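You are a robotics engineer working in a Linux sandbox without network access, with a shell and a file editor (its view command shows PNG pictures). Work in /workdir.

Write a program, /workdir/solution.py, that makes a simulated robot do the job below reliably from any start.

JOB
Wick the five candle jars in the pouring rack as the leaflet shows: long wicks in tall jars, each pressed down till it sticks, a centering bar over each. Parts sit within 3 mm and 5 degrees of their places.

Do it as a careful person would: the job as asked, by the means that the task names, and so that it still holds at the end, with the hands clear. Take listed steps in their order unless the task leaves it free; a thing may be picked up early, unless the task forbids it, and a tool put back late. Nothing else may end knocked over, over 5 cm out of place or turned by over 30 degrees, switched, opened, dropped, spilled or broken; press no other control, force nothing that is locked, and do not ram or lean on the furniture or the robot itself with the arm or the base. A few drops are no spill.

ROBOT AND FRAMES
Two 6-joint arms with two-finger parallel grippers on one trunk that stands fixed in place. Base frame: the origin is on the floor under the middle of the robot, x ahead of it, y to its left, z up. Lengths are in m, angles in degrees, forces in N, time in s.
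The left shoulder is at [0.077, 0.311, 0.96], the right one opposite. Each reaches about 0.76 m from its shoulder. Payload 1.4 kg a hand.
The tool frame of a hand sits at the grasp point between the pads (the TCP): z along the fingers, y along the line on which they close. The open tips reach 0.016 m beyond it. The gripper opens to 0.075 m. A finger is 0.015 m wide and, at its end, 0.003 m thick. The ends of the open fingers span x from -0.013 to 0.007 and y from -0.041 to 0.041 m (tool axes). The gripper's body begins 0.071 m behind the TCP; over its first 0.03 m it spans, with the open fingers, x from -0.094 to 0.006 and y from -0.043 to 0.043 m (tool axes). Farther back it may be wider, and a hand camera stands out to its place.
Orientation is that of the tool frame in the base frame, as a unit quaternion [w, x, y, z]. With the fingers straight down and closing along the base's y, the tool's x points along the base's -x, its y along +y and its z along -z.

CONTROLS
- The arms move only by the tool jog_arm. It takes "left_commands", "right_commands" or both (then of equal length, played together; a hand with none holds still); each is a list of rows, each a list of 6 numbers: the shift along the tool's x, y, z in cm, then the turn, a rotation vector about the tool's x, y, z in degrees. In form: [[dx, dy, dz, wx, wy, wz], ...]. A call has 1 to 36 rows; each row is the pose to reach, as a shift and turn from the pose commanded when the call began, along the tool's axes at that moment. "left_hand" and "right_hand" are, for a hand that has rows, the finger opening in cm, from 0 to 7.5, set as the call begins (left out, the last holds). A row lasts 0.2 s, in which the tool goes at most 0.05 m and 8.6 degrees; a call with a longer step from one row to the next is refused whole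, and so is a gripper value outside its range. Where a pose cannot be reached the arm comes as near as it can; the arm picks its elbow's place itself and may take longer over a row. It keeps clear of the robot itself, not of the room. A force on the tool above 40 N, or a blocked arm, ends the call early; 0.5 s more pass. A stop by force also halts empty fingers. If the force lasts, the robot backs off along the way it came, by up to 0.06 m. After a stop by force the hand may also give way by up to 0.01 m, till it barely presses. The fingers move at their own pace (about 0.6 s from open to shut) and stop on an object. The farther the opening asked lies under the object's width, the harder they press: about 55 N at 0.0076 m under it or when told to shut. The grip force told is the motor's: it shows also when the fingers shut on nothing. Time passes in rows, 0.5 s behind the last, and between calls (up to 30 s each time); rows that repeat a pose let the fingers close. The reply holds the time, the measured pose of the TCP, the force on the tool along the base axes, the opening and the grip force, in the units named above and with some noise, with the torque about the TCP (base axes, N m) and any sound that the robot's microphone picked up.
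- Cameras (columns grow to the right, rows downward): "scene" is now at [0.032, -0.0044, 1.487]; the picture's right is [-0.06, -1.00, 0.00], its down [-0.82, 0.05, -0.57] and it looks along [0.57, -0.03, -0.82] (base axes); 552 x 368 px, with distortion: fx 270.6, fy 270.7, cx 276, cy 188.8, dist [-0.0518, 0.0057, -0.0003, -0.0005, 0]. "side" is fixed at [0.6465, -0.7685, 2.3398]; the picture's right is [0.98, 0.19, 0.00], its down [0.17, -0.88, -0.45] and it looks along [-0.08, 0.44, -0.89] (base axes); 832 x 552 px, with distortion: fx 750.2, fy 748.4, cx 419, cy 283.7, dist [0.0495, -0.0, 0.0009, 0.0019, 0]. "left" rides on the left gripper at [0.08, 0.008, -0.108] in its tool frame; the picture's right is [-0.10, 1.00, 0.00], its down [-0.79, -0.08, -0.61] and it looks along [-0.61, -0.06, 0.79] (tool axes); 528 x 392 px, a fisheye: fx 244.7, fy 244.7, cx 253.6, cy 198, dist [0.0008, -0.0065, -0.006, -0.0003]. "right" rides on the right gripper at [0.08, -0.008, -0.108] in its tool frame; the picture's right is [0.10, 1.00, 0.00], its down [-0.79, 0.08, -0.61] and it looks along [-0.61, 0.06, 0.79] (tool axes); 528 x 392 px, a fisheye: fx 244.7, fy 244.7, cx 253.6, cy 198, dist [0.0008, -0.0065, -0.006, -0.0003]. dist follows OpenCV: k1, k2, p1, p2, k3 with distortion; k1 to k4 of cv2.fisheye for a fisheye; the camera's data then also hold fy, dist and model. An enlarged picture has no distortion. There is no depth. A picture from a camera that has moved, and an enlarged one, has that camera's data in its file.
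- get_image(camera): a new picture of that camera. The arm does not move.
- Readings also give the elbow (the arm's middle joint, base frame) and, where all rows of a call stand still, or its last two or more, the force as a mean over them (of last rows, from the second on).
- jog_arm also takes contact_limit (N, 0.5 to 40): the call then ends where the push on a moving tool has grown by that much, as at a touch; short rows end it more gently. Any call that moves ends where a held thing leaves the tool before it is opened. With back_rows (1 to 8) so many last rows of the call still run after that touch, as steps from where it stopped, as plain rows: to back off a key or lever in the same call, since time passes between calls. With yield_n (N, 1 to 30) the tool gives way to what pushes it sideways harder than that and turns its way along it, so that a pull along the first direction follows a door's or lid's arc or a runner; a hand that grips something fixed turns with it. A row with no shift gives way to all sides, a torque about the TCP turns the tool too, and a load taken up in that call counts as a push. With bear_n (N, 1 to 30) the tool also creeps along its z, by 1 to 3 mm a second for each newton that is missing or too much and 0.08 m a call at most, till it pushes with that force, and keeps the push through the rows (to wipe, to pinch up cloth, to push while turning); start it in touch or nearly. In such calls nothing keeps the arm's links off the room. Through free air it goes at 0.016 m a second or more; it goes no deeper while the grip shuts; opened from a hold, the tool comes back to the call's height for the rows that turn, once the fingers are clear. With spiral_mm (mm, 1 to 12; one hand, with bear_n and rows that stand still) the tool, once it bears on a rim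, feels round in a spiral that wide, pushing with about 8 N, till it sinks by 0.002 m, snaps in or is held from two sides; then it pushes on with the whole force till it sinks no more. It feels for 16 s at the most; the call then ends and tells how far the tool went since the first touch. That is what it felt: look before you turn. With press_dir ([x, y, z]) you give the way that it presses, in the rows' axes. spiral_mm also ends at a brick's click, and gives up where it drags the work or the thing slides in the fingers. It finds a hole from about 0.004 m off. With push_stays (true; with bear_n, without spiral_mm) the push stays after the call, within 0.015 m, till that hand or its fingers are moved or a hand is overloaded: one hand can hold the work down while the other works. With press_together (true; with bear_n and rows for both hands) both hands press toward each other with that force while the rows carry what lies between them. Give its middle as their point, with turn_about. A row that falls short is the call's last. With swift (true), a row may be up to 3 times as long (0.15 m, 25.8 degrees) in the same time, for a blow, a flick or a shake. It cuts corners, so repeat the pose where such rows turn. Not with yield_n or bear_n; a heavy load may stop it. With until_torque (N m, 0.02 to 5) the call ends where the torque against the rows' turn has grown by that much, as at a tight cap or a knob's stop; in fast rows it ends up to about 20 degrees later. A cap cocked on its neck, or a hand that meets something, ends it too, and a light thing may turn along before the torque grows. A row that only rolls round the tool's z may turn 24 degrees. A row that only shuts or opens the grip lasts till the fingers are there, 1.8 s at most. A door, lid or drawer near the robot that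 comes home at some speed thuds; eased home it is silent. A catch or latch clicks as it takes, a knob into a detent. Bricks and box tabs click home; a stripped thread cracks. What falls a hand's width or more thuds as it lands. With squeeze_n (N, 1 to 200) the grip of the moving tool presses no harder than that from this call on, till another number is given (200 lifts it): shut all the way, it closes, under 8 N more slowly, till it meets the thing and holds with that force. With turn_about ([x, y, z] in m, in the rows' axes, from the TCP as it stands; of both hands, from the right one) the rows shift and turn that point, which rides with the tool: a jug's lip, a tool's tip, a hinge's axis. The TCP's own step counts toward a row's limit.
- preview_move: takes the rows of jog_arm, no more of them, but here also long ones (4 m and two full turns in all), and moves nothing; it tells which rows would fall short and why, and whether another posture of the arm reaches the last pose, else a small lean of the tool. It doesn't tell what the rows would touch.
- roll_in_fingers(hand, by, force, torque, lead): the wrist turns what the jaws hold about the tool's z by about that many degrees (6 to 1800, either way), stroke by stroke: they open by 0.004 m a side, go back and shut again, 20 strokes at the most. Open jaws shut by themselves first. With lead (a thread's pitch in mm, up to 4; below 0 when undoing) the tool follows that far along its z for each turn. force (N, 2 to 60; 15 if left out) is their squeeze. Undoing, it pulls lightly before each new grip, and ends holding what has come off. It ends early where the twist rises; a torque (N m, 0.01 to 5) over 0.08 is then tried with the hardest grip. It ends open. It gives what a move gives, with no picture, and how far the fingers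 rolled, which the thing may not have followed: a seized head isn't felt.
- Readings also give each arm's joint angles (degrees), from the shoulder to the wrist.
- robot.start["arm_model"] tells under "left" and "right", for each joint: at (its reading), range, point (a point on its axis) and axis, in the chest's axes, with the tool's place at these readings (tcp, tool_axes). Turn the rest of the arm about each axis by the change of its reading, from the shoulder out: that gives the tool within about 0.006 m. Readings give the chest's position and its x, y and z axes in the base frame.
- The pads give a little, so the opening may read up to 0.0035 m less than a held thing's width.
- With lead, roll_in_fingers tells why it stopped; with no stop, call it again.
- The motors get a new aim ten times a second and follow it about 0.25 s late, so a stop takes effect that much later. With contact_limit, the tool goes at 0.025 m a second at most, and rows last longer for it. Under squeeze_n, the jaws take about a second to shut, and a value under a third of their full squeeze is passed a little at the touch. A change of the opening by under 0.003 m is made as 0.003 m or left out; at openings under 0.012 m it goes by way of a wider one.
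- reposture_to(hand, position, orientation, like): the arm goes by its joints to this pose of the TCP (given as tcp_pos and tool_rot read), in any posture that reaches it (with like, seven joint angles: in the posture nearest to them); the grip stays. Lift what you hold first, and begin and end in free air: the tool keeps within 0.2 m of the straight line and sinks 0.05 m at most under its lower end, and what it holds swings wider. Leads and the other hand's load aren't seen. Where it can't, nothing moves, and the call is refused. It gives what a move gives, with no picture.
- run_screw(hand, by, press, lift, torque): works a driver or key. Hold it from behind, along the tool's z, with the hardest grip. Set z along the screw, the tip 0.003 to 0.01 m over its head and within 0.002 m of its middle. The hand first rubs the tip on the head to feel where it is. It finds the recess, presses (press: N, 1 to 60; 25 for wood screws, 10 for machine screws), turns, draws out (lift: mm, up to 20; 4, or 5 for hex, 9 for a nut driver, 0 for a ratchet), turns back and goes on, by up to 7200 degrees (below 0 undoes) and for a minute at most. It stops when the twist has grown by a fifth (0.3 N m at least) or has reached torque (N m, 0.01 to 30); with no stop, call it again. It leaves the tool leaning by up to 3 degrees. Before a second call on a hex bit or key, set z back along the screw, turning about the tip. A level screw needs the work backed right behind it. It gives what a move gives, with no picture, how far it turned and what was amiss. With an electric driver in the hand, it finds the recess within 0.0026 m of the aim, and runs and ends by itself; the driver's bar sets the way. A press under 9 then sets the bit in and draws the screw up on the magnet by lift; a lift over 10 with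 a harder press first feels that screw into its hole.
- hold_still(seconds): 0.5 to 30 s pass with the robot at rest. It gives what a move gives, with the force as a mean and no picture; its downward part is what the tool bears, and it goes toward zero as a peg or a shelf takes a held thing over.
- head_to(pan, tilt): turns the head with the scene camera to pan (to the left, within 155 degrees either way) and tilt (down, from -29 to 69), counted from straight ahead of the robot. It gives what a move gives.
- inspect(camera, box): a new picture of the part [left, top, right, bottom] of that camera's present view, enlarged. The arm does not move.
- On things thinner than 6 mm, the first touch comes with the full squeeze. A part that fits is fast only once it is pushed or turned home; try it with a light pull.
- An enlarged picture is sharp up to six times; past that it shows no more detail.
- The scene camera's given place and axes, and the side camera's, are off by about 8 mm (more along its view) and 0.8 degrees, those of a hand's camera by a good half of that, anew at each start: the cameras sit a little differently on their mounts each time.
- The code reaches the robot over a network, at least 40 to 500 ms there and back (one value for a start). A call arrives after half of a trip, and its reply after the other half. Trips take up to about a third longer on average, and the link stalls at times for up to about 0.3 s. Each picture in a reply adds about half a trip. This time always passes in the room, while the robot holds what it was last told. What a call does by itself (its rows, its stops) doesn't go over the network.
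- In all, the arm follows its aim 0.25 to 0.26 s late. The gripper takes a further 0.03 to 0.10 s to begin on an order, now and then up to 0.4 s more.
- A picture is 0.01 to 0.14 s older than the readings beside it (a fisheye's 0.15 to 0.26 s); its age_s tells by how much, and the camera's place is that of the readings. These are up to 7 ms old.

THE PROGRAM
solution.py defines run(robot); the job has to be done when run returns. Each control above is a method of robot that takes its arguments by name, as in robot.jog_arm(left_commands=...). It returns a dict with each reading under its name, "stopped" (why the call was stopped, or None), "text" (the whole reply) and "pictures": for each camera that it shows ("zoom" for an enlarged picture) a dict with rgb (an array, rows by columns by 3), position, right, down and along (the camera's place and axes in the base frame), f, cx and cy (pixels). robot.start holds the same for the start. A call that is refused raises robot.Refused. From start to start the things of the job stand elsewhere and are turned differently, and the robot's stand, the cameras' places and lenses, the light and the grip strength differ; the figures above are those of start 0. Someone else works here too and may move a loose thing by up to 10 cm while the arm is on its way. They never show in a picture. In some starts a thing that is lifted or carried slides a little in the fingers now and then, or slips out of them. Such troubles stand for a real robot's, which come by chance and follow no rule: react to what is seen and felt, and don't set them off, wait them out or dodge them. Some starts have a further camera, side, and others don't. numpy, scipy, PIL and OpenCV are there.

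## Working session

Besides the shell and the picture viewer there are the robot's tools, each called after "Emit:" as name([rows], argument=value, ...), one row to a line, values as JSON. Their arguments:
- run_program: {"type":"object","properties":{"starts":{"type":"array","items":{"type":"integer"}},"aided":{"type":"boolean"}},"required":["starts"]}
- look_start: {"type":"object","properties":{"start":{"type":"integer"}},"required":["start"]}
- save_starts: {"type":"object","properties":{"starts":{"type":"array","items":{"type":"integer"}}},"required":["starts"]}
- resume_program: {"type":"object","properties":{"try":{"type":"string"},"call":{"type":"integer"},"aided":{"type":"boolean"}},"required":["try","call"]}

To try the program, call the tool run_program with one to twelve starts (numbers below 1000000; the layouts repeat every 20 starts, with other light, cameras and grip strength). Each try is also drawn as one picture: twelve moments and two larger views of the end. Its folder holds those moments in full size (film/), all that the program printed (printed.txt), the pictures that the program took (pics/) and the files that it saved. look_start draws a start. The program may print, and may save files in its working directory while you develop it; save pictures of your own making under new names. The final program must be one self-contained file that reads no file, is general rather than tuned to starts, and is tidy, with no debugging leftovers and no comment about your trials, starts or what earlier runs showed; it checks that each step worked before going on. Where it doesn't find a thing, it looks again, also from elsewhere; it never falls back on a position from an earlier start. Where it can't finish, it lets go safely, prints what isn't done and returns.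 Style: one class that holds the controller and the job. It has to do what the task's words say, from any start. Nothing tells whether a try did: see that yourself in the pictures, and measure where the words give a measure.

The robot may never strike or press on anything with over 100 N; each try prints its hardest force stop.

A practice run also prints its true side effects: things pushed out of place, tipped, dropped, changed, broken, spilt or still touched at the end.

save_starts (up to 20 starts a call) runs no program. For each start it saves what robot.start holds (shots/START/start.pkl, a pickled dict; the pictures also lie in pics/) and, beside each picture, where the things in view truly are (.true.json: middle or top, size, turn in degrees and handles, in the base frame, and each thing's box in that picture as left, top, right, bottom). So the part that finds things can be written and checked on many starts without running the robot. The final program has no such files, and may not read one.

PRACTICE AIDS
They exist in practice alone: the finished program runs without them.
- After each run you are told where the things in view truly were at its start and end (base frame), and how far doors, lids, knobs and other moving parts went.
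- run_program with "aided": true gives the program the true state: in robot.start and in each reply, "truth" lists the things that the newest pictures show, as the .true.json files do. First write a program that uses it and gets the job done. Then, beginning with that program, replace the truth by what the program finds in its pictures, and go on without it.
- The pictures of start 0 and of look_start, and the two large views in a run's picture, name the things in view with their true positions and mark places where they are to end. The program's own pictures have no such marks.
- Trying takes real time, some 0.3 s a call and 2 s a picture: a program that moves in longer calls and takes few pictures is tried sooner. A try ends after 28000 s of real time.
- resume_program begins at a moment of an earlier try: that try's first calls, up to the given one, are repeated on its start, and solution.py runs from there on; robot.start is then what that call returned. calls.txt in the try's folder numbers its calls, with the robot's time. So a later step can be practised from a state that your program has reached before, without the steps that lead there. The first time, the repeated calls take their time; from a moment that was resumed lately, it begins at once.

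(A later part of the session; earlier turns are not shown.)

View /workdir/runs/014_start0/film.png

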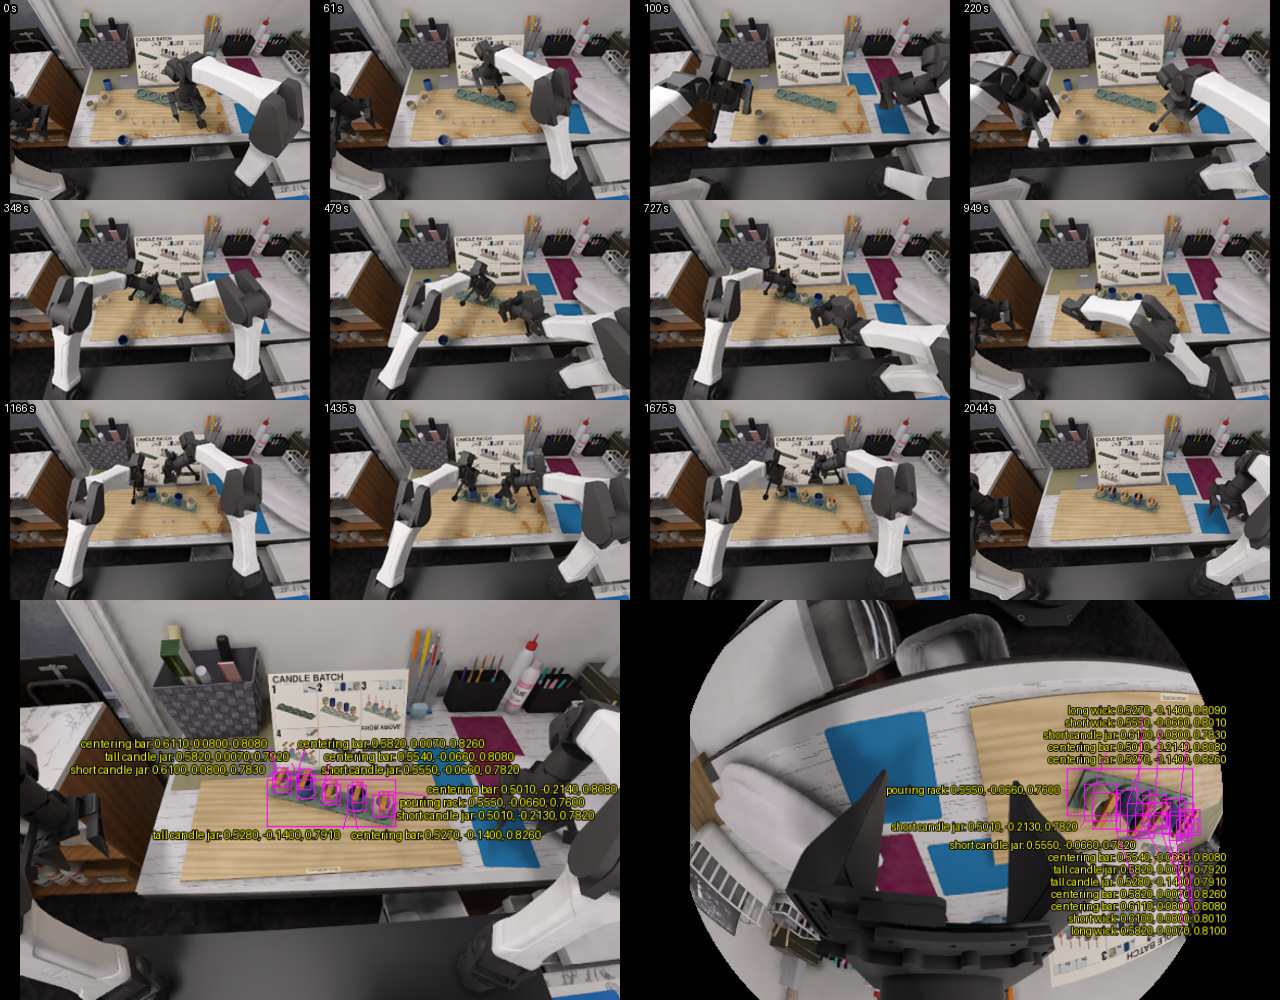

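```bash
cd /workdir; cp main.py /tmp/main_v1.py; grep -nE "^(FILL|FAILURE|PRINT|END|CHECK_STATION|  PLAN|  SITS|  -> st)" runs/014_start0/out.txt | cut -c1-220
```

```text
299:FILL jar 0 [409s t260]
300:  PLAN right short jar at (457.3 190.8 746.5) t4.4 y39.4 cost 2.4 width 50 tool (454.3 189.9 786.7) head40 lean-41 side-2  0s
456:  SITS short jar 0 True [0.55 0.31]
458:PRINT the short jar is in place at ring 1
460:FILL jar 2 [678s t370]
461:  PLAN left short jar at (539.6 370.3 737.3) t4.5 y-176.9 cost 1.8 width 50 tool (539.6 367.8 778.1) head78 lean-35 side1  0s
692:  SITS short jar 2 True [0.75 0.03]
694:PRINT the short jar is in place at ring 3
696:FILL jar 4 [1084s t517]
697:  PLAN left short jar at (571.2 285.0 750.2) t0.1 y158.0 cost 1.5 width 50 tool (571.7 284.1 789.7) head113 lean35 side0  0s
816:  SITS short jar 4 True [0.53 0.16]
818:PRINT the short jar is in place at ring 5
820:FILL jar 1 [1220s t586]
821:  PLAN right tall jar at (317.2 155.2 750.6) t22.3 y-1.4 cost 0.1 width 50 tool (300.5 155.5 803.5) head179 lean12 side-0  0s
976:  SITS tall jar 1 True [0.66 0.49]
978:PRINT the tall jar is in place at ring 2
980:FILL jar 3 [1451s t688]
981:  PLAN left tall jar at (675.6 286.4 743.7) t19.7 y-179.5 cost 2.1 width 50 tool (687.5 286.5 793.2) head0 lean-40 side0  0s
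1123:  SITS tall jar 3 True [1.18 0.14]
1125:PRINT the tall jar is in place at ring 4
1127:FILL wick 0 [1689s t772]
1128:  PLAN right short wick at (328.1 -74.9 733.8) t9.2 y-166.6 cost 0.1 width 3 tool (341.0 -73.7 801.1) head149 lean4 side7  2s
1137:FAILURE ('wick', 0) RuntimeError('the short wick is not where it was') pick:1748 < fill:1987 < work:2082
1138:PRINT the short wick is not where it was
1143:FILL wick 0 [1711s t793]
1144:  PLAN right short wick at (403.3 5.5 749.9) t0.1 y99.4 cost 0.1 width 3 tool (401.0 7.1 818.4) head-36 lean10 side0  1s
1333:  -> sticks True risen -3.3
1347:  SITS short wick 0 True [0.99 0.24]
1349:PRINT the short wick is in place at ring 1
1351:FILL wick 2 [2112s t922]
1352:  PLAN right short wick at (403.9 60.9 750.6) t0.2 y-111.9 cost 0.5 width 3 tool (404.8 60.5 819.6) head158 lean25 side0  1s
1540:  -> sticks True risen -4.5
1554:  SITS short wick 2 True [1.69 0.08]
1556:PRINT the short wick is in place at ring 3
1558:FILL wick 4 [2541s t1060]
1559:  PLAN left short wick at (404.9 115.8 749.9) t0.1 y-107.6 cost 1.1 width 3 tool (399.1 116.1 814.9) head-3 lean-35 side0  0s
1730:  -> sticks True risen -4.5
1744:  SITS short wick 4 True [1.66 0.24]
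1746:PRINT the short wick is in place at ring 5
1748:FILL wick 1 [2946s t1186]
1749:  PLAN right tall wick at (401.7 -104.7 750.1) t0.2 y-164.1 cost 0.2 width 3 tool (403.9 -105.7 836.9) head151 lean15 side0  1s
1943:  -> sticks True risen -2.3
1957:  SITS tall wick 1 True [0.69 0.55]
1959:PRINT the tall wick is in place at ring 2
1961:FILL wick 3 [3412s t1310]
1962:  PLAN left tall wick at (402.5 -49.5 750.1) t0.1 y-153.1 cost 1.4 width 3 tool (405.7 -44.5 832.6) head-123 lean-40 side0  0s
2197:  -> sticks True risen -4.5
2214:  SITS tall wick 3 True [1.09 0.03]
2216:PRINT the tall wick is in place at ring 4
2218:FILL bar 0 [3855s t1458]
2219:  PLAN right bar at (464.3 -387.3 750.1) t0.0 y160.8 cost 1.1 width 66 tool (465.0 -385.4 769.1) head-109 lean0 side0  1s
2394:  SITS bar 0 True [0.32 0.37]
2396:PRINT the bar is in place at ring 1
2398:FILL bar 2 [3957s t1541]
2399:  PLAN right bar at (583.8 -368.3 749.9) t0.1 y126.8 cost 2.4 width 66 tool (578.0 -372.7 769.1) head37 lean-30 side-0  0s
2587:  SITS bar 2 True [0.46 0.43]
2589:PRINT the bar is in place at ring 3
2591:FILL bar 4 [4051s t1615]
2592:  PLAN left bar at (338.6 73.9 749.6) t0.0 y68.8 cost 4.3 width 16 tool (341.5 81.4 768.1) head-111 lean-35 side0  4s
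2778:  SITS bar 4 True [1.36 0.3 ]
2780:PRINT the bar is in place at ring 5
2782:FILL bar 1 [4153s t1698]
2783:  PLAN right bar at (354.9 -282.8 750.0) t0.1 y23.6 cost 2.3 width 66 tool (356.6 -286.8 770.8) head114 lean-15 side0  0s
2958:  SITS bar 1 True [1.35 0.48]
2960:PRINT the bar is in place at ring 2
2962:FILL bar 3 [4255s t1773]
2963:  PLAN right bar at (344.7 -358.6 750.1) t0.1 y141.2 cost 5.5 width 16 tool (335.8 -351.4 768.0) head-39 lean-50 side-0  4s
2990:FAILURE ('bar', 3) RuntimeError('the bar is not where it was') pick:1748 < fill:1987 < work:2082
2991:PRINT the bar is not where it was
3010:FILL bar 3 [4296s t1803]
3011:  PLAN right bar at (346.7 -358.5 750.0) t0.1 y141.0 cost 6.0 width 16 tool (345.1 -357.3 769.0) head-39 lean-0 side0 stop (377.3 2.2 750.0) t0.0 y0.0 4s
3050:FAILURE ('bar', 3) RuntimeError("the bar can't be put down as it is held") bring:1831 < put_down:1860 < fill:1993 < work:2082
3051:PRINT the bar can't be put down as it is held
3127:FILL bar 3 [4370s t1862]
3128:  PLAN right bar at (341.9 -357.5 749.2) t0.6 y141.5 cost 6.8 width 16 tool (343.9 -359.0 768.1) head-38 lean26 side-0 stop (377.3 2.2 750.0) t0.0 y112.5 4s
3252:  PLAN left bar at (379.7 2.8 748.7) t5.2 y113.0 cost 3.7 width 16 tool (376.4 8.9 770.0) head-67 lean-30 side2  4s
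3434:  SITS bar 3 True [0.85 0.53]
3436:PRINT the bar is in place at ring 4
3438:CHECK_STATION 0 [4629s t2006]
3450:  SITS short jar 0 True [0.7  0.12]
3451:  SITS short wick 0 True [0.99 0.05]
3452:  SITS bar 0 True [0.88 0.48]
3454:CHECK_STATION 1 [4635s t2013]
3466:  SITS tall jar 1 True [0.54 0.06]
3467:  SITS tall wick 1 True [0.98 0.11]
3468:  SITS bar 1 True [1.26 0.17]
3470:CHECK_STATION 2 [4640s t2017]
3482:  SITS short jar 2 True [0.31 0.06]
3483:  SITS short wick 2 True [1.31 0.1 ]
3484:  SITS bar 2 True [0.9  0.49]
3486:CHECK_STATION 3 [4645s t2020]
3502:  SITS tall jar 3 True [0.18 0.22]
3503:  SITS tall wick 3 True [1.94 0.16]
3504:  SITS bar 3 True [0.61 0.62]
3506:CHECK_STATION 4 [4653s t2027]
3518:  SITS short jar 4 True [0.89 0.1 ]
3519:  SITS short wick 4 True [1.79 0.29]
3520:  SITS bar 4 True [1.65 0.2 ]
3536:PRINT All five jars are wicked and have their bars.
3539:END {('wick', 0): 1, ('bar', 3): 2, 'put down': 0} [4665s t2044 calls 1351]
```

```bash
cd /workdir && grep -nE "^(FILL|FAILURE|END|CHECK_STATION|  PLAN|  SITS|  -> st|  LOSE|    ENTER)" runs/014_start11/out.txt | cut -c1-200 | sed -n 17,110p
```

```text
272:    ENTER short wick 0.77 (293.5 119.7 749.9) t0.0 y134.5
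274:FILL jar 0 [359s t237]
275:  PLAN left short jar at (475.2 270.0 750.3) t0.2 y176.7 cost 1.6 width 50 tool (470.5 267.5 791.8) head27 lean-30 side0  0s
403:  SITS short jar 0 True [0.59 0.25]
407:FILL jar 2 [521s t314]
408:  PLAN left short jar at (502.8 388.6 750.1) t0.0 y-178.5 cost 0.3 width 50 tool (503.9 385.1 788.4) head107 lean5 side0  0s
547:  SITS short jar 2 True [0.16 0.09]
551:FILL jar 4 [713s t401]
552:  PLAN left short jar at (278.1 385.8 749.9) t0.1 y-175.4 cost 0.3 width 50 tool (279.3 382.4 788.3) head110 lean5 side0  0s
665:  SITS short jar 4 True [0.68 0.15]
669:FILL jar 1 [869s t470]
670:  PLAN left tall jar at (343.1 321.7 743.5) t4.2 y160.0 cost 0.4 width 50 tool (342.8 320.5 798.1) head55 lean-16 side0  0s
804:  SITS tall jar 1 True [1.11 0.15]
808:FILL jar 3 [1069s t545]
809:  PLAN left tall jar at (230.3 178.9 746.5) t5.3 y144.4 cost 0.0 width 50 tool (230.9 179.8 802.3) head10 lean0 side-1  0s
835:  PLAN left tall jar at (232.1 180.1 749.5) t0.3 y144.5 cost 0.0 width 50 tool (228.4 180.5 805.5) head-5 lean0 side-0  0s
843:  LOSE tall jar [1097s t564]
844:FAILURE ('jar', 3) RuntimeError('the tall jar is not where it was') pick:1748 < fill:1987 < work:2082
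887:    ENTER tall jar 0.83 (256.6 248.5 750.0) t0.1 y-137.6
888:FILL jar 3 [1136s t584]
889:  PLAN left tall jar at (256.6 248.5 750.0) t0.1 y-137.6 cost 0.0 width 50 tool (258.8 251.9 806.0) head-123 lean-0 side-0  0s
893:FAILURE ('jar', 3) RuntimeError('there is no free way for the left hand') travel:1242 < pick:1741 < fill:1987 < work:2082
897:FILL jar 3 [1138s t592]
898:  PLAN left tall jar at (256.6 248.5 750.0) t0.1 y-137.6 cost 0.0 width 50 tool (256.8 252.5 806.0) head-93 lean-0 side-0  0s
1021:  SITS tall jar 3 True [0.41 0.47]
1025:FILL wick 0 [1338s t664]
1026:  PLAN right short wick at (291.3 118.9 750.3) t0.2 y134.5 cost 0.2 width 3 tool (294.2 118.0 818.8) head165 lean10 side-0  1s
1265:  -> sticks True risen -14.5
1279:  SITS short wick 0 False [15.5   0.49]
1280:FAILURE ('wick', 0) RuntimeError("the short wick doesn't sit well") insert:1958 < fill:1989 < work:2082
1286:CHECK_STATION 0 [1887s t828]
1296:  SITS short jar 0 True [0.31 0.05]
1298:FILL wick 0 [1898s t837]
1299:  PLAN right short wick at (291.2 64.0 749.9) t0.3 y80.0 cost 0.6 width 3 tool (290.5 60.1 817.9) head80 lean-0 side-0  1s
1459:FAILURE ('wick', 0) RuntimeError("the short wick doesn't go into its place") insert:1953 < fill:1989 < work:2082
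1509:CHECK_STATION 0 [2299s t962]
1519:  SITS short jar 0 True [0.79 0.07]
1521:FILL wick 0 [2306s t966]
1522:  PLAN right short wick at (265.1 84.9 750.0) t0.1 y-0.1 cost 0.6 width 3 tool (261.6 85.0 818.0) head-0 lean0 side-0  1s
1615:FAILURE ('wick', 0) RuntimeError('the short jar is not as it should be') watch:1816 < insert:1936 < fill:1989 < work:2082
1635:FAILURE None RuntimeError('the short wick is not as it should be') watch:1816 < bring:1828 < put_down:1860 < empty_hand:2006 < put_right:2051 < work:2079
1650:FAILURE None RuntimeError('the short wick is not as it should be') watch:1816 < bring:1828 < put_down:1860 < empty_hand:2006 < put_right:2051 < work:2079
1665:FAILURE None RuntimeError('the short wick is not as it should be') watch:1816 < bring:1828 < put_down:1860 < empty_hand:2006 < put_right:2051 < work:2079
1712:CHECK_STATION 0 [2689s t1086]
1723:  SITS short jar 0 False [10.79 22.72]
1726:FILL jar 0 [2698s t1092]
1727:  PLAN right short jar at (463.3 -130.2 760.5) t22.4 y93.9 cost 1.0 width 50 tool (450.1 -116.0 801.3) head-53 lean-2 side3  0s
1739:  PLAN right short jar at (458.1 -133.9 767.1) t22.4 y93.7 cost 0.5 width 50 tool (447.5 -120.4 802.3) head-54 lean-2 side1  0s
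1854:  SITS short jar 0 True [0.65 0.05]
1858:FILL wick 0 [2867s t1159]
1859:  PLAN right short wick at (260.2 78.5 734.7) t1.2 y74.6 cost 0.6 width 3 tool (261.9 76.1 802.7) head105 lean1 side1  1s
1876:  PLAN right short wick at (255.8 80.2 736.2) t14.6 y75.3 cost 0.6 width 3 tool (275.6 83.2 801.6) head165 lean-8 side7  1s
1887:  PLAN right short wick at (291.1 174.2 748.6) t0.5 y-127.4 cost 0.8 width 3 tool (289.3 175.7 817.4) head-52 lean15 side0  1s
1944:FAILURE ('wick', 0) RuntimeError("the short wick can't be put down as it is held") bring:1831 < insert:1932 < fill:1989 < work:2082
2022:CHECK_STATION 0 [3180s t1280]
2033:  SITS short jar 0 True [0.72 0.06]
2035:FILL wick 0 [3186s t1284]
2036:  PLAN right short wick at (381.7 14.4 745.3) t1.8 y45.9 cost 0.5 width 3 tool (377.6 10.4 813.2) head46 lean-2 side-0  2s
2180:FAILURE ('wick', 0) RuntimeError('the short wick is not as it should be') watch:1816 < sticks:1915 < insert:1943 < fill:1989 < work:2082
2194:CHECK_STATION 0 [3450s t1375]
2204:  SITS short jar 0 True [0.44 0.14]
2206:FILL wick 0 [3456s t1378]
2207:  PLAN right short wick at (454.1 -129.3 767.9) t0.4 y5.7 cost 1.2 width 3 tool (454.7 -133.4 835.8) head96 lean-0 side0  1s
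2219:  PLAN right short wick at (256.5 90.6 735.8) t29.4 y75.8 cost 0.9 width 3 tool (291.5 90.6 795.4) head166 lean-3 side8  1s
2233:  PLAN left short wick at (251.6 97.1 736.7) t36.1 y82.2 cost 1.1 width 3 tool (283.0 109.1 792.6) head17 lean1 side-2  1s
2244:  LOSE short wick [3507s t1421]
2245:FAILURE ('wick', 0) RuntimeError('the short wick is not where it was') pick:1748 < fill:1987 < work:2082
2337:    ENTER tall wick 0.57 (570.6 12.8 748.2) t82.9 y82.0
2352:    ENTER short wick 0.54 (164.4 311.1 739.0) t1.5 y-178.2
2353:FILL wick 0 [3628s t1489]
2354:  PLAN right short wick at (454.3 -131.6 768.8) t5.3 y5.8 cost 1.3 width 3 tool (454.7 -133.0 835.8) head-54 lean-10 side0  1s
2502:  -> sticks False risen -16.6
2638:  -> sticks False risen -14.6
2765:  -> sticks False risen -15.1
2856:FAILURE ('wick', 0) RuntimeError('the short jar is not as it should be') watch:1816 < sticks:1915 < insert:1943 < fill:1989 < work:2082
2873:FAILURE None RuntimeError('the short wick is not as it should be') watch:1816 < bring:1828 < put_down:1860 < empty_hand:2006 < put_right:2051 < work:2079
2888:FAILURE None RuntimeError('the short wick is not as it should be') watch:1816 < bring:1828 < put_down:1860 < empty_hand:2006 < put_right:2051 < work:2079
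2903:FAILURE None RuntimeError('the short wick is not as it should be') watch:1816 < bring:1828 < put_down:1860 < empty_hand:2006 < put_right:2051 < work:2079
2954:FILL wick 2 [4564s t1826]
2955:  PLAN left short wick at (375.3 12.1 733.8) t1.0 y15.9 cost 0.2 width 3 tool (376.8 15.6 802.3) head-104 lean9 side-1  2s
2978:  LOSE short wick [4588s t1847]
2979:FAILURE ('wick', 2) RuntimeError('the short wick is not where it was') pick:1748 < fill:1987 < work:2082
3031:  LOSE short wick [4626s t1878]
3055:    ENTER tall wick 0.62 (201.3 -20.5 760.2) t97.6 y87.2
3100:  LOSE short wick [4686s t1920]
3137:  LOSE bar [4722s t1946]
3150:  LOSE tall wick [4727s t1946]
3155:    ENTER tall wick 0.55 (159.6 -214.6 745.7) t10.1 y112.9
3165:    ENTER bar 0.53 (413.9 533.8 747.7) t90.4 y90.0
3179:  LOSE bar [4771s t1979]
3208:    ENTER bar 0.83 (361.3 -277.3 750.0) t0.0 y45.5
3211:    ENTER tall wick 0.72 (211.8 -360.4 742.1) t98.0 y2.1
3265:  LOSE tall wick [4869s t2046]
3267:    ENTER tall wick 0.55 (152.1 432.5 747.7) t95.9 y-89.6
```

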